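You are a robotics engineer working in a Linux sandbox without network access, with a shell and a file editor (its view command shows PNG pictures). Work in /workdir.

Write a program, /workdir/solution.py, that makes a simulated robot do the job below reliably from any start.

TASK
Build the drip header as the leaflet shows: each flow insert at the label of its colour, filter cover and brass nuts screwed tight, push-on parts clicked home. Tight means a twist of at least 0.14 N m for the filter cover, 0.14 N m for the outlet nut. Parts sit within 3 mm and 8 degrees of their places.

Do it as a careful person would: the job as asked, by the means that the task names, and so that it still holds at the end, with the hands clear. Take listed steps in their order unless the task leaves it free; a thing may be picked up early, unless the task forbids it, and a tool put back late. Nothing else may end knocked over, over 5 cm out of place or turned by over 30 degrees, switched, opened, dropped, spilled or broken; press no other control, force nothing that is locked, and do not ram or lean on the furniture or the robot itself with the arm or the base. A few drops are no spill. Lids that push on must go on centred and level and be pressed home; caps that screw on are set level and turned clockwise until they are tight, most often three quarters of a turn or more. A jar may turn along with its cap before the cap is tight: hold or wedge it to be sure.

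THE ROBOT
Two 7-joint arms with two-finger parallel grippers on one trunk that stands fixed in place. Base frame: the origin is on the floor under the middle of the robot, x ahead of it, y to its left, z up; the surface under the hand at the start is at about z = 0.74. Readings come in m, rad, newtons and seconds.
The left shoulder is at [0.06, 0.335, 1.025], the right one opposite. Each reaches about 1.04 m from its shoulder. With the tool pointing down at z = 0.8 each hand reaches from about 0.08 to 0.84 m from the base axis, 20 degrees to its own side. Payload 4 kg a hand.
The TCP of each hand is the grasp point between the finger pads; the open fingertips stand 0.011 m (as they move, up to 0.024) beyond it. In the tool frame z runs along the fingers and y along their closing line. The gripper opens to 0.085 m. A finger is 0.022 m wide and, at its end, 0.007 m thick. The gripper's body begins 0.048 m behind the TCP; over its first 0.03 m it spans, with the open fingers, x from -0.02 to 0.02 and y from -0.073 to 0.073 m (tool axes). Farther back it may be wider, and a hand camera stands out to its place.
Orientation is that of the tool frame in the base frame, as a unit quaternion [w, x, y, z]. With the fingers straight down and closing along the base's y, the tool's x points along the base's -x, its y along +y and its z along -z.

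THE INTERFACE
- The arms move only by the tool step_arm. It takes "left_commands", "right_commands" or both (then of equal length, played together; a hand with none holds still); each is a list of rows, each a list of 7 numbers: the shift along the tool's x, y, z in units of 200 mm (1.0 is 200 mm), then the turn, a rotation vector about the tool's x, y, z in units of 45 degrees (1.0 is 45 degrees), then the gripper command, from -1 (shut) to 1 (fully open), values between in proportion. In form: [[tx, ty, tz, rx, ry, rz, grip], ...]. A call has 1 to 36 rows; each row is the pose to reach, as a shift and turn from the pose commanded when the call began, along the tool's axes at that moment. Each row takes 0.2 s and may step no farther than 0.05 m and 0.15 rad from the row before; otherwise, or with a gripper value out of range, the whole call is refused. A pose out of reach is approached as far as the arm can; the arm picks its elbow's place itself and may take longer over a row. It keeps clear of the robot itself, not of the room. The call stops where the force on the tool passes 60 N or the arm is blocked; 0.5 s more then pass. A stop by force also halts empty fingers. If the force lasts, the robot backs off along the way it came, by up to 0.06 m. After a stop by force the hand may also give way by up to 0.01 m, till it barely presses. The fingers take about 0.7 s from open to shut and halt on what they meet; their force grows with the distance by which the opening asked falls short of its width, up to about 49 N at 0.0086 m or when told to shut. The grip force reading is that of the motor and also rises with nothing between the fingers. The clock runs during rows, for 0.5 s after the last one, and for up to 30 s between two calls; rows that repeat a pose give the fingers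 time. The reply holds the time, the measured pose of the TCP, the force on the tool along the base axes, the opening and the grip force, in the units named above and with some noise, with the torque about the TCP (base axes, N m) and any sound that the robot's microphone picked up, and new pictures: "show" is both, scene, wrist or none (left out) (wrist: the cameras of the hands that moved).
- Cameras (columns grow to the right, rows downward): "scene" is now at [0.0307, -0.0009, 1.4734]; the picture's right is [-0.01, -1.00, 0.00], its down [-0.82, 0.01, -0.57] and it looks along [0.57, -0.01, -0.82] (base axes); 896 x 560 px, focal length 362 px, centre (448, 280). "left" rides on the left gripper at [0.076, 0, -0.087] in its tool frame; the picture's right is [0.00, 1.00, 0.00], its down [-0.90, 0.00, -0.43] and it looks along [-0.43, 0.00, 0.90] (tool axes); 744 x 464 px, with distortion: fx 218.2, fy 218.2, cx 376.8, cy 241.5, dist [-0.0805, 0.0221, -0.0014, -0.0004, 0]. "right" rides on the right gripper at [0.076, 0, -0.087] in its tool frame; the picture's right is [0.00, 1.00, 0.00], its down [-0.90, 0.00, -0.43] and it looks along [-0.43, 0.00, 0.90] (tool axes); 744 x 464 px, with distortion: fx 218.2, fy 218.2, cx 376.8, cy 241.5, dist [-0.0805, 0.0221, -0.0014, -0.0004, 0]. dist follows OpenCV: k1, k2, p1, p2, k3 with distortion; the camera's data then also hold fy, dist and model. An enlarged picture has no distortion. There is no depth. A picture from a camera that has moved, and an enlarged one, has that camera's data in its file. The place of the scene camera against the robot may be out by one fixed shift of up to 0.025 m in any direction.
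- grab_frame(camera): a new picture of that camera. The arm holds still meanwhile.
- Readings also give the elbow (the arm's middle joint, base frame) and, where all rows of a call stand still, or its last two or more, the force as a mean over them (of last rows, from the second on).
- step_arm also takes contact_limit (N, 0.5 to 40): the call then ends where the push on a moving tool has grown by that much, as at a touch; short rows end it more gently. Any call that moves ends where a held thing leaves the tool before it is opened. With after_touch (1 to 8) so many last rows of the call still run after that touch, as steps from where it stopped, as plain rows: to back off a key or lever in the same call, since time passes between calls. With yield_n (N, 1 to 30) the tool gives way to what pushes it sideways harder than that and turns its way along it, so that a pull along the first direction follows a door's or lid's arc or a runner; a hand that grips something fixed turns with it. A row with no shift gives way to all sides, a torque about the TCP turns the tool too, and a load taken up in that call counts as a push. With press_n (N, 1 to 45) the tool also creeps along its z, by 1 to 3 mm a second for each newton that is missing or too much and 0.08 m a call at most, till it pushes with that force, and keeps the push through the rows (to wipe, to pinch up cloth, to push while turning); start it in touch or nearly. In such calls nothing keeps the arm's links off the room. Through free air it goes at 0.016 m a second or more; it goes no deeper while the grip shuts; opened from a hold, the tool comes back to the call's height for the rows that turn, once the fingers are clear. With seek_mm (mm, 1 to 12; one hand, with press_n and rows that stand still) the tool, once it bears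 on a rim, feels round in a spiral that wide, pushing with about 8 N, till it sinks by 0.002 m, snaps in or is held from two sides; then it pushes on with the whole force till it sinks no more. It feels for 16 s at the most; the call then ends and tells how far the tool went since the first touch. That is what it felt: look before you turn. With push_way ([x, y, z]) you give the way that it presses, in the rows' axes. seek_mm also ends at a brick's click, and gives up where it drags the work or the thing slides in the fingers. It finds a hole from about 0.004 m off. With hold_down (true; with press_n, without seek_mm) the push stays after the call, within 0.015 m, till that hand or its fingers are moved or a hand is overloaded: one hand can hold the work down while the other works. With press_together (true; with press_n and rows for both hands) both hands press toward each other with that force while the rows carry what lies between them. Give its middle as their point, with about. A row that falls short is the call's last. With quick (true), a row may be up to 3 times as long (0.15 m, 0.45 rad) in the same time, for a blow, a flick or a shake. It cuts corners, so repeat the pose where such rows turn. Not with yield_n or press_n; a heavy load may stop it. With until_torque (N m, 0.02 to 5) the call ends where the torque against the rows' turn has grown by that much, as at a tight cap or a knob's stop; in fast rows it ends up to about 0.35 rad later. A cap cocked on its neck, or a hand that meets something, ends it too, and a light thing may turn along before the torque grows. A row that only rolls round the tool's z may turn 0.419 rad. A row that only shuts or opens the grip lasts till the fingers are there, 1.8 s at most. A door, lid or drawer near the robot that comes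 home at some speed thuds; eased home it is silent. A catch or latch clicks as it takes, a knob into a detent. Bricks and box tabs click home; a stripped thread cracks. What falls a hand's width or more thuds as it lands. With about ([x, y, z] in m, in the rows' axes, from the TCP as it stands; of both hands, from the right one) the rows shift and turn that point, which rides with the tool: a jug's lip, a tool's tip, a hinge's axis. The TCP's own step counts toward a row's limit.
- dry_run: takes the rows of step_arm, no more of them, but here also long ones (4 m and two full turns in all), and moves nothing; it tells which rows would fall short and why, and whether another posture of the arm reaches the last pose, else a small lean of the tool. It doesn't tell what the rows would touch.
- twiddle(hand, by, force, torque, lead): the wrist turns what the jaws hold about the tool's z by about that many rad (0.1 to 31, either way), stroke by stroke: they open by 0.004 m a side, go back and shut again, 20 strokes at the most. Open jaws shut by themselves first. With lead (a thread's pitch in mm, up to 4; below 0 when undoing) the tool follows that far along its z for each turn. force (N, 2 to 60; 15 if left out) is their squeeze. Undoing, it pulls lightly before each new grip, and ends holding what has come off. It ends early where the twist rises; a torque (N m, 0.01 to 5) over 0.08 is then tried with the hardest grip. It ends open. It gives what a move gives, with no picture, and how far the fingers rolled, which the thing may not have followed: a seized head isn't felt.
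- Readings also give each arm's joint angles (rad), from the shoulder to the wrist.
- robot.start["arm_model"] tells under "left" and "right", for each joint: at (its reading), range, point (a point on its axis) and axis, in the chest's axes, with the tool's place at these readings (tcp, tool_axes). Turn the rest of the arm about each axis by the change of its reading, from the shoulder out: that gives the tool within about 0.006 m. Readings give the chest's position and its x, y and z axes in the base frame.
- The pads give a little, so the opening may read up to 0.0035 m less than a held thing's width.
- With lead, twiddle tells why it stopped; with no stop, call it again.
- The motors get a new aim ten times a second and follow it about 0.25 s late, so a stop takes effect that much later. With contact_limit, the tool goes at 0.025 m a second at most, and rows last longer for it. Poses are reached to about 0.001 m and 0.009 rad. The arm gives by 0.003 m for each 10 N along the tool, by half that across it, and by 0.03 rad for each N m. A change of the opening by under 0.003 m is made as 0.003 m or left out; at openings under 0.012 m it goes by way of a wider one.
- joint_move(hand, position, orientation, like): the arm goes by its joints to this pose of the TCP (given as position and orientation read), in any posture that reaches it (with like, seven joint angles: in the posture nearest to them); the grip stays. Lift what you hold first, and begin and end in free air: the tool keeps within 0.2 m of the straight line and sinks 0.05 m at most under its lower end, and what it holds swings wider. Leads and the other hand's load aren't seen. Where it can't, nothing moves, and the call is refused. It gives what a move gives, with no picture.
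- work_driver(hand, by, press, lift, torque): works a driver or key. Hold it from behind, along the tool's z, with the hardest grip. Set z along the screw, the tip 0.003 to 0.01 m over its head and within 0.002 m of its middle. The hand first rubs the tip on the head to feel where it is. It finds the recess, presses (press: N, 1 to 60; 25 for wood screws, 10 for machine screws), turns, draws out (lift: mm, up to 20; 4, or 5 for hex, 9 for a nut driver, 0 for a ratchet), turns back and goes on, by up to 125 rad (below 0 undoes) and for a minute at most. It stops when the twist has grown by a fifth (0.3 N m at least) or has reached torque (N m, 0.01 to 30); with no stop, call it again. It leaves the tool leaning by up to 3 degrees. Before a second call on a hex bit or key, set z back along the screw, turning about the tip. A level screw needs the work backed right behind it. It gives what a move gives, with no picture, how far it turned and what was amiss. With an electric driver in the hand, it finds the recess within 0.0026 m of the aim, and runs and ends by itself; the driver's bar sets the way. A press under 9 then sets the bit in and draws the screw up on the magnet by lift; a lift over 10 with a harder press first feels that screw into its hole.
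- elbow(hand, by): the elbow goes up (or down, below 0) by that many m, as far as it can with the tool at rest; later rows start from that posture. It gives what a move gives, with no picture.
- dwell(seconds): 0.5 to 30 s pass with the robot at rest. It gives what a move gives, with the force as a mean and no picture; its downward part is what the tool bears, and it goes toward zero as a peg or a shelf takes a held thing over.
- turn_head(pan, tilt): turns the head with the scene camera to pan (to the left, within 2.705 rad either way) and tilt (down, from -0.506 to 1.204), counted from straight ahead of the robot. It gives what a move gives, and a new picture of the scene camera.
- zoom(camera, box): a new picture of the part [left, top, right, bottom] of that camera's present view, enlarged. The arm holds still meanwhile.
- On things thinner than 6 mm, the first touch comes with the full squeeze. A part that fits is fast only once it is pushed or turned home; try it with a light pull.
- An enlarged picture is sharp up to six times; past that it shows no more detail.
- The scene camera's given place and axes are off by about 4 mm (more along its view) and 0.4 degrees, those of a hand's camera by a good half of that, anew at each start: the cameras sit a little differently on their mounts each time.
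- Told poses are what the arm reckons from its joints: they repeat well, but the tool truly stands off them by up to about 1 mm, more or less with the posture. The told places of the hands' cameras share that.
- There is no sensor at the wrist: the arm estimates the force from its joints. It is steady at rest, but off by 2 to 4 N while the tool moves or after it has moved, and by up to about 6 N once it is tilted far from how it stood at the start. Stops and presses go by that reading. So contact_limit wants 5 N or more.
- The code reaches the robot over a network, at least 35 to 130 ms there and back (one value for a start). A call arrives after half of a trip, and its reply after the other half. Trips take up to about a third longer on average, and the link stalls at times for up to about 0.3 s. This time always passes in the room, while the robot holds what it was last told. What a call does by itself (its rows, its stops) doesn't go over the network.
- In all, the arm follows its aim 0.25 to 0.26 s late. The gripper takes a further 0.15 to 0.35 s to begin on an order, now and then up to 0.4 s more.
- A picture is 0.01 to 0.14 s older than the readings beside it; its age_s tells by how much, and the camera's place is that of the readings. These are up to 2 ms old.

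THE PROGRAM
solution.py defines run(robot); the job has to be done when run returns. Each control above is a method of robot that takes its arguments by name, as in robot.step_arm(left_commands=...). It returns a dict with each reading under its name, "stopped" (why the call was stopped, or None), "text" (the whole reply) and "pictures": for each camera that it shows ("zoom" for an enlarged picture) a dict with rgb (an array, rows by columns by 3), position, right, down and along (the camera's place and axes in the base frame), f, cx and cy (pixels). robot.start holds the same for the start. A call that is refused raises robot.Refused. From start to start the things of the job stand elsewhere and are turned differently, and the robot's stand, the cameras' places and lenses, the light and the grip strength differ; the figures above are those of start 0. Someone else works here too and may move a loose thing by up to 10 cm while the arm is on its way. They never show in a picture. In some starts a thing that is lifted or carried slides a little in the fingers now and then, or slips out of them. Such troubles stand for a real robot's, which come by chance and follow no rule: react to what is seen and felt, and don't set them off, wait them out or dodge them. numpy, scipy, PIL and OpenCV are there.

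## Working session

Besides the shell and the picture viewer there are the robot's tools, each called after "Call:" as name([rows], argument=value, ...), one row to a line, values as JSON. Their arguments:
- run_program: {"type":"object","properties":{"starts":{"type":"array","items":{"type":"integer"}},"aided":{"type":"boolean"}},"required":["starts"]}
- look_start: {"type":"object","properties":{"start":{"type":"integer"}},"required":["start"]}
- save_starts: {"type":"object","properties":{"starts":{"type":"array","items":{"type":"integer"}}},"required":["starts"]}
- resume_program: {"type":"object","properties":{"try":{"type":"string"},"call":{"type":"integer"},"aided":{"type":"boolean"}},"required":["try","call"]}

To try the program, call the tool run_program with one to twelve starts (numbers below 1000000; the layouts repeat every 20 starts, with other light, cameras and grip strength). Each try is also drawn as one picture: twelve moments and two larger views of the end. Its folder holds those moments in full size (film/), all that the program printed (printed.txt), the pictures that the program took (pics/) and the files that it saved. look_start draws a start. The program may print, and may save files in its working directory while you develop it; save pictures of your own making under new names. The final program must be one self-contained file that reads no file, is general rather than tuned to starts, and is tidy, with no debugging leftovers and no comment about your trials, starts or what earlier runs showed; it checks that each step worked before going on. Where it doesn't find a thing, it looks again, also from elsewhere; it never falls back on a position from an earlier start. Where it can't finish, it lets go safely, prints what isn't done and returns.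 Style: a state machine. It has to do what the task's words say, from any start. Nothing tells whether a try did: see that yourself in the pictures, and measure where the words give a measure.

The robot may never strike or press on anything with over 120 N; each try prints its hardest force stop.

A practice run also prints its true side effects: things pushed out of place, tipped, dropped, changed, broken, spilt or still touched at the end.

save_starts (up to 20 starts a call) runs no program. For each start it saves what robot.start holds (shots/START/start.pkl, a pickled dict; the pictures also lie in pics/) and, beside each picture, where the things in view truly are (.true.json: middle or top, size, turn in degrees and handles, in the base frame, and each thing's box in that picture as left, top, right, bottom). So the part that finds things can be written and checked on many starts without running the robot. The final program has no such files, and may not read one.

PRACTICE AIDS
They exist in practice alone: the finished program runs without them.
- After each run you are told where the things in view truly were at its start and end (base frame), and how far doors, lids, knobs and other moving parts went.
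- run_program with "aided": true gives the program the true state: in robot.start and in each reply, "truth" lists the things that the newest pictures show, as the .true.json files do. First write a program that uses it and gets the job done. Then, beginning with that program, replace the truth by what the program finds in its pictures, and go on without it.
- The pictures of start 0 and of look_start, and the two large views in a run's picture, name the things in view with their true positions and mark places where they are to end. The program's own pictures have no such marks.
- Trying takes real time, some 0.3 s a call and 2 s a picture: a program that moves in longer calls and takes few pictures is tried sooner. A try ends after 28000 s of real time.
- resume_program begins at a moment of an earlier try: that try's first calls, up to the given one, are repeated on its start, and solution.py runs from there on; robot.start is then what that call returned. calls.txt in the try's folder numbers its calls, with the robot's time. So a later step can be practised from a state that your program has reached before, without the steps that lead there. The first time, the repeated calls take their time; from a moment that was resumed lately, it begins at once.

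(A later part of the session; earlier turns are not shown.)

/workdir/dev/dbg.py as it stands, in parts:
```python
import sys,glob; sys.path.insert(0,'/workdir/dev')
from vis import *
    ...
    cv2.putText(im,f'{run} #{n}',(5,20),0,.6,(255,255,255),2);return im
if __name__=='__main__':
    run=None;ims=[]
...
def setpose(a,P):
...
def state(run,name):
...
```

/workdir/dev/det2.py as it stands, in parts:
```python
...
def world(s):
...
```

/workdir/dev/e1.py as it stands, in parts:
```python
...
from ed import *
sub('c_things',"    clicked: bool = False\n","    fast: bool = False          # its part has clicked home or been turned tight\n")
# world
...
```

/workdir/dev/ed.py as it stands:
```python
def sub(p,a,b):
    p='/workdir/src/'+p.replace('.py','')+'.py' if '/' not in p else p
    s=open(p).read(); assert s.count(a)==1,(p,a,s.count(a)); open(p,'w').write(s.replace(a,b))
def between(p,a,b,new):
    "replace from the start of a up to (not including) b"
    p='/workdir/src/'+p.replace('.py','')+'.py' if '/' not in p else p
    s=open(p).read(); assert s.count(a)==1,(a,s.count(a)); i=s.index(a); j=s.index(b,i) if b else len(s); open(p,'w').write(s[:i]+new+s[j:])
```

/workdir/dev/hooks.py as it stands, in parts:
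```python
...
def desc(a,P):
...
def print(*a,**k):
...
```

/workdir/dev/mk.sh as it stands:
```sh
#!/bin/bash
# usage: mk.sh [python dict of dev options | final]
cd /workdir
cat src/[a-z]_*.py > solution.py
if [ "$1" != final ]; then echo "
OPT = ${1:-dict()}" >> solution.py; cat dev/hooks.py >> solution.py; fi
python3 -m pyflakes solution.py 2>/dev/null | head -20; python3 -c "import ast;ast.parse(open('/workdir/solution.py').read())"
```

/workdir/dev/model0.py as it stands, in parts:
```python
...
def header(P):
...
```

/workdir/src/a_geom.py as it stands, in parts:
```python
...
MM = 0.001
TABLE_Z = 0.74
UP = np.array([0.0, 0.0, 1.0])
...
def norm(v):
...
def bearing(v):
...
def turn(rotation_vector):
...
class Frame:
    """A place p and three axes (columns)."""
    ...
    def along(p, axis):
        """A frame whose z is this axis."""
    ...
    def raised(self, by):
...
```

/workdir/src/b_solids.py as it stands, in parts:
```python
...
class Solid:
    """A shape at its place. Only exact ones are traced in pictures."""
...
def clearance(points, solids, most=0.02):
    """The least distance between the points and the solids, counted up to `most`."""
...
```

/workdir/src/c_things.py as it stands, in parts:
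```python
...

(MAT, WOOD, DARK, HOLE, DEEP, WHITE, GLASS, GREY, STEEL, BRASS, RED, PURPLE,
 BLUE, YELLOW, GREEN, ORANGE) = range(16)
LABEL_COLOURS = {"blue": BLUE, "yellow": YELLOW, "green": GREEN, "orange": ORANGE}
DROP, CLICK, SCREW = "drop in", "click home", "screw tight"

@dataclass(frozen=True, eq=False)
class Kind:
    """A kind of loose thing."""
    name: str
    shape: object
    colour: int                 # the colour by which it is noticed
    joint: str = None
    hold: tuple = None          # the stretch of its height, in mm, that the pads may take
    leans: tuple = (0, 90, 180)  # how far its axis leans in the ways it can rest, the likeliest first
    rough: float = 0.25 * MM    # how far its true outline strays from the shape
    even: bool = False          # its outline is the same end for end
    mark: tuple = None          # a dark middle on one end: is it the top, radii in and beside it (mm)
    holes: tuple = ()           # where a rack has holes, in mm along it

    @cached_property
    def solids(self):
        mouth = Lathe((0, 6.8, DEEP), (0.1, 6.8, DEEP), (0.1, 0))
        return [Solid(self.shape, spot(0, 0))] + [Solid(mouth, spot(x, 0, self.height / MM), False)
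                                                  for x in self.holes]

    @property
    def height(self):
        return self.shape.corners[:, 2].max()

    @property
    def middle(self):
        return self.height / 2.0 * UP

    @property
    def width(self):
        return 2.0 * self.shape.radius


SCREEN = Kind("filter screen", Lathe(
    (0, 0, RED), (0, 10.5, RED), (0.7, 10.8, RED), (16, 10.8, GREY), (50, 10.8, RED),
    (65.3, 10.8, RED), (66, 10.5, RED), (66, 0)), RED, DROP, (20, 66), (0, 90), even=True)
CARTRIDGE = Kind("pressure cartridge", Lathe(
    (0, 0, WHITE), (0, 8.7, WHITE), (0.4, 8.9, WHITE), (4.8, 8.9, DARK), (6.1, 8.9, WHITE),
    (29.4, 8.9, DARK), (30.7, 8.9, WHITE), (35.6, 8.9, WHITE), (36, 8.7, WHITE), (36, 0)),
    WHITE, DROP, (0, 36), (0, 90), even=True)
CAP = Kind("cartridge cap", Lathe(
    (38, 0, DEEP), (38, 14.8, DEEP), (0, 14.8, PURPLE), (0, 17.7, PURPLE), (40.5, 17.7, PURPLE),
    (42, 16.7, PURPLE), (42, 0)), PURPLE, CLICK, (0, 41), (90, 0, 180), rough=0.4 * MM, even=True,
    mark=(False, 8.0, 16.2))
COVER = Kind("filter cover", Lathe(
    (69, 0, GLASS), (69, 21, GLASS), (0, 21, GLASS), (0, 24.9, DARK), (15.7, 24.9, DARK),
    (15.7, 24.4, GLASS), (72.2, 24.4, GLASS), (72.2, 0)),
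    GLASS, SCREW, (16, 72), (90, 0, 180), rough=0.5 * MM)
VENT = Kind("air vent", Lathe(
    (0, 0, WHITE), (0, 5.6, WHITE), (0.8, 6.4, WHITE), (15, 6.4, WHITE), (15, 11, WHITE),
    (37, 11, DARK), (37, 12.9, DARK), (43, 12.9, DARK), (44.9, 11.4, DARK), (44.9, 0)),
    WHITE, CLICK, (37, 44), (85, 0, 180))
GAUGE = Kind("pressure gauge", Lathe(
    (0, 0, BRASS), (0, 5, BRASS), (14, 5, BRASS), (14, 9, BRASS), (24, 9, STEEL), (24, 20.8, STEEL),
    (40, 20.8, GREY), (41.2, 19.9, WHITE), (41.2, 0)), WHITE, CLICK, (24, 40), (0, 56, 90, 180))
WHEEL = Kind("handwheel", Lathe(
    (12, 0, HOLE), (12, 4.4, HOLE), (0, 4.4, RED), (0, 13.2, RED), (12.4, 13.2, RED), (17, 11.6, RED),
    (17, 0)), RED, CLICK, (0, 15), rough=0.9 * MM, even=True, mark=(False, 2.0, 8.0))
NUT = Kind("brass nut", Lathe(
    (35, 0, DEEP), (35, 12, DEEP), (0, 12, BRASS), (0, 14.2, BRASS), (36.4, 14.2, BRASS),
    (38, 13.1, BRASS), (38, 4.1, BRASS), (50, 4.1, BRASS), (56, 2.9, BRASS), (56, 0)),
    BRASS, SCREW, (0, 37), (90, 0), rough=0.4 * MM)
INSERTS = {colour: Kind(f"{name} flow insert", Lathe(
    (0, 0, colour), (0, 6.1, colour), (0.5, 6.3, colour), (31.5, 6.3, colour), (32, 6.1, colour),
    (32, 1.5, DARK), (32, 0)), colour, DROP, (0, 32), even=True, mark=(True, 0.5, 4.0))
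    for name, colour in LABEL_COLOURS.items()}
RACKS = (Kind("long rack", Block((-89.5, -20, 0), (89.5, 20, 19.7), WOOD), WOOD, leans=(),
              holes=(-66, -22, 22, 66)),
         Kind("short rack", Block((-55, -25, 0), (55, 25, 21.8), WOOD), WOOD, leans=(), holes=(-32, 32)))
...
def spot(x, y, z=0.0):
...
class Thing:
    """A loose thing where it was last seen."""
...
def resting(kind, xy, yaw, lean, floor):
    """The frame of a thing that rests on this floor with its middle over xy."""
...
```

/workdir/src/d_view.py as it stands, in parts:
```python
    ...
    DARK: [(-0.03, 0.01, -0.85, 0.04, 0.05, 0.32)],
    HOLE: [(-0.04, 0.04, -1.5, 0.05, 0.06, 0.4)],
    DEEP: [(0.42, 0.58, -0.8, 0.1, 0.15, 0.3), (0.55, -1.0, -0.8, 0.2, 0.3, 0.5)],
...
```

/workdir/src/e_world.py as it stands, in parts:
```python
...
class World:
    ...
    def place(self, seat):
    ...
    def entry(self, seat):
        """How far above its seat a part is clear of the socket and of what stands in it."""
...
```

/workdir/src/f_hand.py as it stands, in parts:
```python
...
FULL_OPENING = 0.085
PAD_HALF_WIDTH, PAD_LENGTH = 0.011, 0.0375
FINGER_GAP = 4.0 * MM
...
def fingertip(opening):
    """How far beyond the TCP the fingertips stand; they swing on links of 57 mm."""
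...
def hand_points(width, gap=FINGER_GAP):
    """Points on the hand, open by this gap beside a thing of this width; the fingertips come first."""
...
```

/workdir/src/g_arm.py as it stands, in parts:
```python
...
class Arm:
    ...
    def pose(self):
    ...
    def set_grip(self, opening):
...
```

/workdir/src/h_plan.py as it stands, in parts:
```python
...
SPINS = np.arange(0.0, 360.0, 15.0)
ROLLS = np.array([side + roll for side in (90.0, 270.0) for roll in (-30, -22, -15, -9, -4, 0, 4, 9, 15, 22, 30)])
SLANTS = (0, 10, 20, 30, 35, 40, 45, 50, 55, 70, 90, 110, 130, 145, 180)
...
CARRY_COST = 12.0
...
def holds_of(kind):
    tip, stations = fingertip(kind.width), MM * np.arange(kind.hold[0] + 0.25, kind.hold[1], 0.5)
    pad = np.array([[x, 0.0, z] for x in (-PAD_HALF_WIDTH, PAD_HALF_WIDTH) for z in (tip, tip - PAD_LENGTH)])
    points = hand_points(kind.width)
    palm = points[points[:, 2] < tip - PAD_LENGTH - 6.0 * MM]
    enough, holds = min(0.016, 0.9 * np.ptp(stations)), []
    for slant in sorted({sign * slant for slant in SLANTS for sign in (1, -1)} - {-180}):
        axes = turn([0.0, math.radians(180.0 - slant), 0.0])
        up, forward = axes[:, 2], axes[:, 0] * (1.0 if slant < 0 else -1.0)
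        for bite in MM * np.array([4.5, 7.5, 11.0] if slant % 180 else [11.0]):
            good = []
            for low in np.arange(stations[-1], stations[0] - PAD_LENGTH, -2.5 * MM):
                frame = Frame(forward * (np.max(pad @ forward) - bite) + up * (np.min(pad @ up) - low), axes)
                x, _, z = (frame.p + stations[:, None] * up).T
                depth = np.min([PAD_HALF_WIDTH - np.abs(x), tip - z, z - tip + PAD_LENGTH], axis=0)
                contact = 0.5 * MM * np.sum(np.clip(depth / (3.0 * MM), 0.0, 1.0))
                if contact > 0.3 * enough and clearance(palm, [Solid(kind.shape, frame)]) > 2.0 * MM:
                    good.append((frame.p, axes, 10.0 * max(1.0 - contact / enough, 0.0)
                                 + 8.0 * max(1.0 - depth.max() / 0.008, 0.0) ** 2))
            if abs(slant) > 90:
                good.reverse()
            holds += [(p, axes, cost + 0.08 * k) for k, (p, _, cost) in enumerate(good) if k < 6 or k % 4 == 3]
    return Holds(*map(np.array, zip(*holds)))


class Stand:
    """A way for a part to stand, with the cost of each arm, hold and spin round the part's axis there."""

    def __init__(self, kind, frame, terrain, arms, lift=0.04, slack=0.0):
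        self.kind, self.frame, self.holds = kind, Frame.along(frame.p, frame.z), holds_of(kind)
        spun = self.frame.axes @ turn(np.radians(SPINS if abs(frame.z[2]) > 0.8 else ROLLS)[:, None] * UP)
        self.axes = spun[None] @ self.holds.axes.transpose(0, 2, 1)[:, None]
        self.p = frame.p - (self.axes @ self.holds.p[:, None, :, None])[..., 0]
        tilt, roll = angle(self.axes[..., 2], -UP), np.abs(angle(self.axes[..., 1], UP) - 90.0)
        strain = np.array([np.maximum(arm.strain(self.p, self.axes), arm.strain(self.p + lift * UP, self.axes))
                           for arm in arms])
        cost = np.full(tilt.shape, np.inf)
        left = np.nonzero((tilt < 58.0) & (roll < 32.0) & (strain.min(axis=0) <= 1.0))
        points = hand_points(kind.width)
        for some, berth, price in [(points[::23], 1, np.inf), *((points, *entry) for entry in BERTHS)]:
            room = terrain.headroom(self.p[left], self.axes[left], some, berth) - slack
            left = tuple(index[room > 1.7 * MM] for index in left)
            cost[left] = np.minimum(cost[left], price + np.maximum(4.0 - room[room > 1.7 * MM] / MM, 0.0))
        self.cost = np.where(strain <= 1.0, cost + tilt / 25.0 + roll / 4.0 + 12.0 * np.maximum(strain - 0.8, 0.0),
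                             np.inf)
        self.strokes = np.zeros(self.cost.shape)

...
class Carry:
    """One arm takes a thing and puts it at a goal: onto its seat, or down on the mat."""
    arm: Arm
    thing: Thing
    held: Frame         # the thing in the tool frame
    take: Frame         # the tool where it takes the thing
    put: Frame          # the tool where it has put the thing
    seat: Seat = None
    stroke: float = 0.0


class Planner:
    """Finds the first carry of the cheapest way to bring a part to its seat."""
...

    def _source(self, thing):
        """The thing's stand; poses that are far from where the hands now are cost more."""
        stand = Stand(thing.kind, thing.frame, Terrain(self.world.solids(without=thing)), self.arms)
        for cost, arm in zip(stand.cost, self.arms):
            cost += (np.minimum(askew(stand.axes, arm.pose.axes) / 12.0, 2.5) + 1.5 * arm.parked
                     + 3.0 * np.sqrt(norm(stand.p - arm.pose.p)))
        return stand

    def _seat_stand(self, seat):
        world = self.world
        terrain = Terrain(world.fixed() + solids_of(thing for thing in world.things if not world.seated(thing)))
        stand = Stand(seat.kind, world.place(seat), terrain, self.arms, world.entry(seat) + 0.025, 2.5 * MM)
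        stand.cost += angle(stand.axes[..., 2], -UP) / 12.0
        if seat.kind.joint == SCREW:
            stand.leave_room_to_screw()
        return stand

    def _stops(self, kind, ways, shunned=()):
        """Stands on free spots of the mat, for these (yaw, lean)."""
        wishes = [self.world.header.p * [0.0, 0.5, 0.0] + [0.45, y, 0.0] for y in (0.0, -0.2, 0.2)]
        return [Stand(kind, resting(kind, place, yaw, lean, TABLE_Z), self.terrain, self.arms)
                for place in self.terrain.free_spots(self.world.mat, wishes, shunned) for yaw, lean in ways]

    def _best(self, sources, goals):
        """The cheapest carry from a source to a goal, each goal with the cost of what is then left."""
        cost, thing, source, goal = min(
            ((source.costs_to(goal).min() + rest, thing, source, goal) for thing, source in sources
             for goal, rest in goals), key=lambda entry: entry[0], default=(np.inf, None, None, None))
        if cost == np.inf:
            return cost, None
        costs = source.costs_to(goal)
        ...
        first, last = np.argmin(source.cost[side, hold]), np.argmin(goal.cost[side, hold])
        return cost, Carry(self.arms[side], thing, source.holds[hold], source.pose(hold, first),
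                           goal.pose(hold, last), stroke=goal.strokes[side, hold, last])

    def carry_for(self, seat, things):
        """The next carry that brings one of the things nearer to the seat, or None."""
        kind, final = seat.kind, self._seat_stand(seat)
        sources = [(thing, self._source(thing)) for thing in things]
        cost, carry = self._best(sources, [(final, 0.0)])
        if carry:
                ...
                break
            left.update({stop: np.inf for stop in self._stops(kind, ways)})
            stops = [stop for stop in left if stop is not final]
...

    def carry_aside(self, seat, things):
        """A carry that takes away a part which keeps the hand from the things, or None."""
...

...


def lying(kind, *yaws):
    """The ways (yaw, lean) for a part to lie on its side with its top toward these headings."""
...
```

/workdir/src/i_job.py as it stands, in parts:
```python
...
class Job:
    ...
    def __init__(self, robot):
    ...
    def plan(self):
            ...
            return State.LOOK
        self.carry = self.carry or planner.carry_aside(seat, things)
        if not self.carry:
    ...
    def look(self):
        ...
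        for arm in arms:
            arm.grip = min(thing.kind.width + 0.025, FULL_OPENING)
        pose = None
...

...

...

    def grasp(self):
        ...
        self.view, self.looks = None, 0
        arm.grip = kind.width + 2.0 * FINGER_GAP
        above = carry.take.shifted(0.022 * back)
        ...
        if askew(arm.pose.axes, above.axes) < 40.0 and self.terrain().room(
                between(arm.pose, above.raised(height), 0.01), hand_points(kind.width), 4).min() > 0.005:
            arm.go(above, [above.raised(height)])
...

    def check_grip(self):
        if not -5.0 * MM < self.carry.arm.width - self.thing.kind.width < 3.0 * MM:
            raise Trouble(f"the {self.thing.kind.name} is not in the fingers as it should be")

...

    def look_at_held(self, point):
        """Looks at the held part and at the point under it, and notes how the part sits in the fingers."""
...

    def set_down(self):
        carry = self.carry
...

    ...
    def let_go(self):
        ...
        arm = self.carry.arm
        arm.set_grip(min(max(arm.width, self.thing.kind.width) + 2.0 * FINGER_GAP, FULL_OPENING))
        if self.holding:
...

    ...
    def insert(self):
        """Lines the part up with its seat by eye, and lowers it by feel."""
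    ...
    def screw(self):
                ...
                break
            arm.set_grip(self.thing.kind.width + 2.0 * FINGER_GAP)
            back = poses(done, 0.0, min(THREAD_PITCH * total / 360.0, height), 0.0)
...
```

```bash
cd /workdir && cat > dev/e2.py <<'E'
import sys;sys.path.insert(0,'/workdir/dev')
from ed import *
sub('c_things','''(MAT, WOOD, DARK, HOLE, DEEP, WHITE, GLASS, GREY, STEEL, BRASS, RED, PURPLE,
 BLUE, YELLOW, GREEN, ORANGE) = range(16)''','''(MAT, WOOD, DARK, HOLE, DEEP, WHITE, GLASS, GREY, STEEL, BRASS, RED, PURPLE,
 BLUE, YELLOW, GREEN, ORANGE, BLACK) = range(17)''')
sub('c_things','''    (37, 11, DARK), (37, 12.9, DARK), (43, 12.9, DARK), (44.9, 11.4, DARK), (44.9, 0)),
    WHITE, CLICK, (37, 44), (85, 0, 180))''','''    (37, 11, DARK), (37, 12.9, DARK), (43, 12.9, BLACK), (44.9, 11.4, BLACK), (44.9, 0)),
    WHITE, CLICK, (37, 44), (85, 0, 180), spare_hold=(15, 34))''')
sub('c_things','''    holes: tuple = ()  ''','''    spare_hold: tuple = None    # a second stretch for the pads, if the first is out of reach
    holes: tuple = ()  ''')
sub('d_view','''    HOLE: [(-0.04''','''    BLACK: [(-0.03, 0.01, -0.85, 0.04, 0.05, 0.32), (-0.06, -0.07, -1.5, 0.045, 0.06, 0.3)],
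    HOLE: [(-0.04''')
between('h_plan','@dataclass(frozen=True, eq=False)\nclass Holds','class Stand:','''@dataclass(frozen=True, eq=False)
class Holds:
    """Ways to hold a kind of part at one opening: its foot and axes in the tool frame, and a cost for each."""
    width: float
    p: np.ndarray
    axes: np.ndarray
    cost: np.ndarray

    def __getitem__(self, k):
        return Frame(self.p[k], self.axes[k])


def holds_along(kind, stretch):
    """Holds (foot, axes, cost) with the pads on this stretch of the part's wall."""
    tip, stations = fingertip(kind.width), MM * np.arange(stretch[0] + 0.25, stretch[1], 0.5)
    pad = np.array([[x, 0.0, z] for x in (-PAD_HALF_WIDTH, PAD_HALF_WIDTH) for z in (tip, tip - PAD_LENGTH)])
    points = hand_points(kind.width)
    palm = points[points[:, 2] < tip - PAD_LENGTH - 6.0 * MM]
    enough, holds = min(0.016, 0.9 * np.ptp(stations)), []
    for slant in sorted({sign * slant for slant in SLANTS for sign in (1, -1)} - {-180}):
        axes = turn([0.0, math.radians(180.0 - slant), 0.0])
        up, forward = axes[:, 2], axes[:, 0] * (1.0 if slant < 0 else -1.0)
        for bite in MM * np.array([4.5, 7.5, 11.0] if slant % 180 else [11.0]):
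            good = []
            for low in np.arange(stations[-1], stations[0] - PAD_LENGTH, -2.5 * MM):
                frame = Frame(forward * (np.max(pad @ forward) - bite) + up * (np.min(pad @ up) - low), axes)
                x, _, z = (frame.p + stations[:, None] * up).T
                depth = np.min([PAD_HALF_WIDTH - np.abs(x), tip - z, z - tip + PAD_LENGTH], axis=0)
                contact = 0.5 * MM * np.sum(np.clip(depth / (3.0 * MM), 0.0, 1.0))
                if contact > 0.3 * enough and clearance(palm, [Solid(kind.shape, frame)]) > 2.0 * MM:
                    good.append((frame.p, axes, 10.0 * max(1.0 - contact / enough, 0.0)
                                 + 8.0 * max(1.0 - depth.max() / 0.008, 0.0) ** 2))
            if abs(slant) > 90:
                good.reverse()
            holds += [(p, axes, cost + 0.08 * k) for k, (p, _, cost) in enumerate(good) if k < 6 or k % 4 == 3]
    return holds


@lru_cache
def side_holds(kind):
    holds = holds_along(kind, kind.hold)
    if kind.spare_hold:
        holds += [(p, axes, cost + CARRY_COST) for p, axes, cost in holds_along(kind, kind.spare_hold)]
    return Holds(kind.width, *map(np.array, zip(*holds)))


@lru_cache
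def end_holds(kind):
    """Holds with one pad on each end of the part."""
    holds = [(np.array([off, -way * kind.height / 2.0, fingertip(kind.height) - bite]),
              np.array([[0.0, -way, 0.0], [0.0, 0.0, way], [-1.0, 0.0, 0.0]]), (abs(off) - bite) / MM + 9.0)
             for way in (1.0, -1.0) for off in MM * np.array([0.0, 4.0, -4.0, 8.0, -8.0])
             for bite in MM * np.array([4.0, 9.0])]
    return Holds(kind.height, *map(np.array, zip(*holds)))


''')
sub('h_plan','''    def __init__(self, kind, frame, terrain, arms, lift=0.04, slack=0.0):
        self.kind, self.frame, self.holds = kind, Frame.along(frame.p, frame.z), holds_of(kind)
        spun = self.frame.axes @ turn(np.radians(SPINS if abs(frame.z[2]) > 0.8 else ROLLS)[:, None] * UP)
''','''    def __init__(self, holds, frame, terrain, arms, lift=0.04, slack=0.0):
        self.holds, spins = holds, SPINS if abs(frame.z[2]) > 0.8 else ROLLS
        spun = Frame.along(frame.p, frame.z).axes @ turn(np.radians(spins)[:, None] * UP)
''')
sub('h_plan','        points = hand_points(kind.width)\n        for some','        points = hand_points(holds.width)\n        for some')
sub('h_plan','''    held: Frame         # the thing in the tool frame
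''','''    width: float        # the opening at which the fingers hold it
    held: Frame         # the thing in the tool frame
''')
sub('h_plan','''    def _source(self, thing):''','''    def _source(self, thing, holds):''')
sub('h_plan','Stand(thing.kind, thing.frame,','Stand(holds, thing.frame,')
sub('h_plan','''        stand = Stand(seat.kind, world.place(seat), terrain, self.arms, world.entry(seat) + 0.025, 2.5 * MM)
''','''        stand = Stand(side_holds(seat.kind), world.place(seat), terrain, self.arms,
                      world.entry(seat) + 0.025, 2.5 * MM)
''')
sub('h_plan','def _stops(self, kind, ways, shunned=()):','def _stops(self, kind, holds, ways, shunned=()):')
sub('h_plan','return [Stand(kind, resting(','return [Stand(holds, resting(')
sub('h_plan','''Carry(self.arms[side], thing, source.holds[hold], source.pose(hold, first),
                           goal.pose(hold, last), stroke''','''Carry(self.arms[side], thing, source.holds.width, source.holds[hold],
                           source.pose(hold, first), goal.pose(hold, last), stroke''')
sub('h_plan','sources = [(thing, self._source(thing)) for thing in things]','sources = [(thing, self._source(thing, final.holds)) for thing in things]')
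sub('h_plan','self._stops(kind, ways)})','self._stops(kind, final.holds, ways)})')
between('h_plan','    def carry_aside(','def lying(','''    def carry_out(self, thing, shunned=()):
        """A carry that takes a thing to an open place by its wall or else by its ends, or None."""
        kind = thing.kind
        ways = [(0, 0), *(lying(kind, 135, 225, 45, 315) if thing.lean > 30.0 else ())]
        for holds in (side_holds(kind), end_holds(kind)):
            stops = [(stop, 0.0) for stop in self._stops(kind, holds, ways, shunned)]
            carry = self._best([(thing, self._source(thing, holds))], stops)[1]
            if carry:
                return carry
        return None

    def carry_to_free(self, seat, things):
        """A carry that takes one of the things out of a tight place, or another part away from it; or None."""
        def distance(other):
            return min(norm(other.middle - thing.middle) for thing in things)

        near = sorted((other for other in self.world.things
                       if other.kind.joint and other not in things and distance(other) < 0.12), key=distance)
        cleared = copy.copy(self.world)
        cleared.things = [other for other in self.world.things if other not in near]
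        if near and not Planner(cleared, self.arms).carry_for(seat, things):
            near = []
        carries = (self.carry_out(thing, [thing.middle for thing in things]) for thing in things + near)
        return next(filter(None, carries), None)


''')
s=open('/workdir/src/i_job.py').read()
s=s.replace('planner.carry_aside(seat, things)','planner.carry_to_free(seat, things)')
s=s.replace('arm.grip = min(thing.kind.width + 0.025, FULL_OPENING)','arm.grip = min((carry or thing.kind).width + 0.025, FULL_OPENING)')
s=s.replace('arm.grip = kind.width + 2.0 * FINGER_GAP','arm.grip = carry.width + 2.0 * FINGER_GAP')
s=s.replace('hand_points(kind.width), 4)','hand_points(carry.width), 4)')
s=s.replace('-5.0 * MM < self.carry.arm.width - self.thing.kind.width < 3.0 * MM','-6.0 * MM < self.carry.arm.width - self.carry.width < 3.0 * MM')
s=s.replace('max(arm.width, self.thing.kind.width)','max(arm.width, self.carry.width)')
s=s.replace('arm.set_grip(self.thing.kind.width + 2.0 * FINGER_GAP)','arm.set_grip(carry.width + 2.0 * FINGER_GAP)')
open('/workdir/src/i_job.py','w').write(s)
E
python3 dev/e2.py && dev/mk.sh && cd dev && export OMP_NUM_THREADS=1 OPENBLAS_NUM_THREADS=1; cat > chain2.py <<'E'
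from dbg import *
def chain(job,t,seat,V=0):
    W=job.world;out=''
    for a in job.arms: setpose(a,a.rest_pose);a.parked=True
    for k in range(8):
        P=Planner(W,job.arms);c=P.carry_for(seat,[t]) or P.carry_to_free(seat,[t])
        if not c: return out+' X'
        a=c.arm;u=c.thing;u.frame=c.put@c.held;out+=' '+('!' if u is not t else '')+a.name[0]+('e' if c.width!=u.kind.width else '')+('F' if c.seat else 'S' if u.lean<1 else 'L')
        if V: print(a.name,desc(a,c.take),desc(a,c.put))
        if c.seat: return out
        for b in job.arms: setpose(b,b.rest_pose);b.parked=True
        setpose(a,c.put.raised(.04));a.parked=False
    return out+' LOOP'
if __name__=='__main__':
  rng=np.random.default_rng(int(sys.argv[1]))
  job=state(f'017_start{sys.argv[1]}','004?_plan');W=job.world;all_=list(W.things)
  for kind in (WHEEL,INSERTS[BLUE],VENT,GAUGE,CAP,COVER,CARTRIDGE,SCREEN,NUT):
        seat=next(s for s in W.seats[::-1] if s.kind is kind);k=W.seats.index(seat)
        for j,s in enumerate(W.seats): s.done=j<k
        res=[];t0=time.time()
        lean=lying(kind,0)[0][1]
        rack=next(t for t in all_ if t.kind is RACKS[0])
        r=kind.width/2/MM+.5
        for tag,p,yaw,l in (('board',(W.header@spot(-43.7-r,rng.uniform(-140,-20))).p,90+rng.integers(2)*180,lean),('side',(W.header@spot(rng.uniform(-30,100),-149.3-r)).p,rng.integers(2)*180,lean),
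                     ('rack',(rack.frame@spot(rng.uniform(-70,70),(20+r)*np.sign(-rack.frame.axes[0,1]))).p,bearing(rack.frame.axes[:,0])+rng.integers(2)*180,lean),('head',np.array([.45,rng.uniform(-.3,-.1),.74]),0,180 if 180 in kind.leans else 0)):
            t=Thing(kind,resting(kind,p,yaw,l,TABLE_Z));W.things=[replace(x) for x in all_ if x.kind in RACKS]+[t]
            res.append(f'[{tag}]'+chain(job,t,seat))
        print(kind.name,' |'.join(res),'%.0fs'%(time.time()-t0),flush=True)
E
(python3 chain2.py 8 > c8.txt 2>&1 &  python3 chain2.py 11 > c11.txt 2>&1; wait); cat c8.txt c11.txt
```

```text
handwheel [board] reL rL lF |[side] reL rL lF |[rack] leL lL lF |[head] lL lF 28s
blue flow insert [board] reL rL rF |[side] reL rL rF |[rack] leL lL lF |[head] lL lF 40s
air vent [board] rL rF |[side] rL rF |[rack] leL lL lF |[head] lL lF 39s
pressure gauge [board] rF |[side] rL rF |[rack] lF |[head] lL lF 14s
cartridge cap [board] rF |[side] rL rF |[rack] rL rF |[head] lL lF 17s
filter cover [board] lS lF |[side] rL rS lF |[rack] lS lF |[head] lL lS lF 35s
pressure cartridge [board] reL rL rF |[side] reL rL rF |[rack] leL lL rF |[head] lF 33s
filter screen [board] rF |[side] X |[rack] leL lL lF |[head] lF 25s
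brass nut [board] rS rF |[side] lS rF |[rack] leL lL lS rF |[head] rF 28s
handwheel [board] reL lF |[side] reL lF |[rack] leL lF |[head] lL rF 28s
blue flow insert [board] reL lL lF |[side] reL lL lF |[rack] leL lL lF |[head] lL rF 39s
air vent [board] rL rF |[side] reL rL rF |[rack] reL rL rF |[head] lL lF 61s
pressure gauge [board] rF |[side] lF |[rack] lF |[head] lL lF 11s
cartridge cap [board] rF |[side] rL rF |[rack] lF |[head] lL lF 16s
filter cover [board] rS lF |[side] lS lF |[rack] lS lF |[head] lL lS lF 32s
pressure cartridge [board] reL rL rF |[side] reL rF |[rack] leL rF |[head] lF 27s
filter screen [board] reL rL rF |[side] reL lF |[rack] leL rF |[head] lF 36s
brass nut [board] lL lS rF |[side] rL lS rF |[rack] leL lS rF |[head] rF 33s
```

```bash
cd /workdir && dev/mk.sh && grep -n "kind.width" src/i_job.py; python3 - <<'E'
import re
s=open('/workdir/src/i_job.py').read()
print(s[s.index('    def look_at_held'):s.index('    def set_down')])
E
```

```text
    def look_at_held(self, point):
        """Looks at the held part and at the point under it, and notes how the part sits in the fingers."""
        carry, arm, thing = self.carry, self.carry.arm, self.thing
        thing.frame = arm.pose @ carry.held
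        view, others = arm.look((thing.middle + point) / 2.0, 0.21), self.world.solids()
        closing, up = arm.pose.axes[:, 1], thing.frame.z
        fits = []
        for span, sideways, lengthways in MM * np.array([[4.0, 2.0, 0.01], [10.0, 0.7, 6.0]]):
            seen = replace(thing)
            twists = freedom([sideways * np.cross(closing, up), 0.5 * MM * closing, lengthways * up], [0.05 * closing])
            fits.append((trace_thing(seen, [view], others, span, twists), seen))
            if fits[0][0] > 0.3 and norm(fits[0][1].middle - thing.middle) < 3.3 * MM:
                break
        found, seen = max(fits, key=lambda entry: entry[0] + 8.0 * (thing.middle - entry[1].middle)[2])
        self.note('held', view, thing, seen, found, len(fits) > 1, fits)
        if found < 0.25:
            raise Trouble(f"the {thing.kind.name} has moved in the fingers")
        thing.frame, carry.held = seen.frame, arm.pose.inverse @ seen.frame
        return view
```

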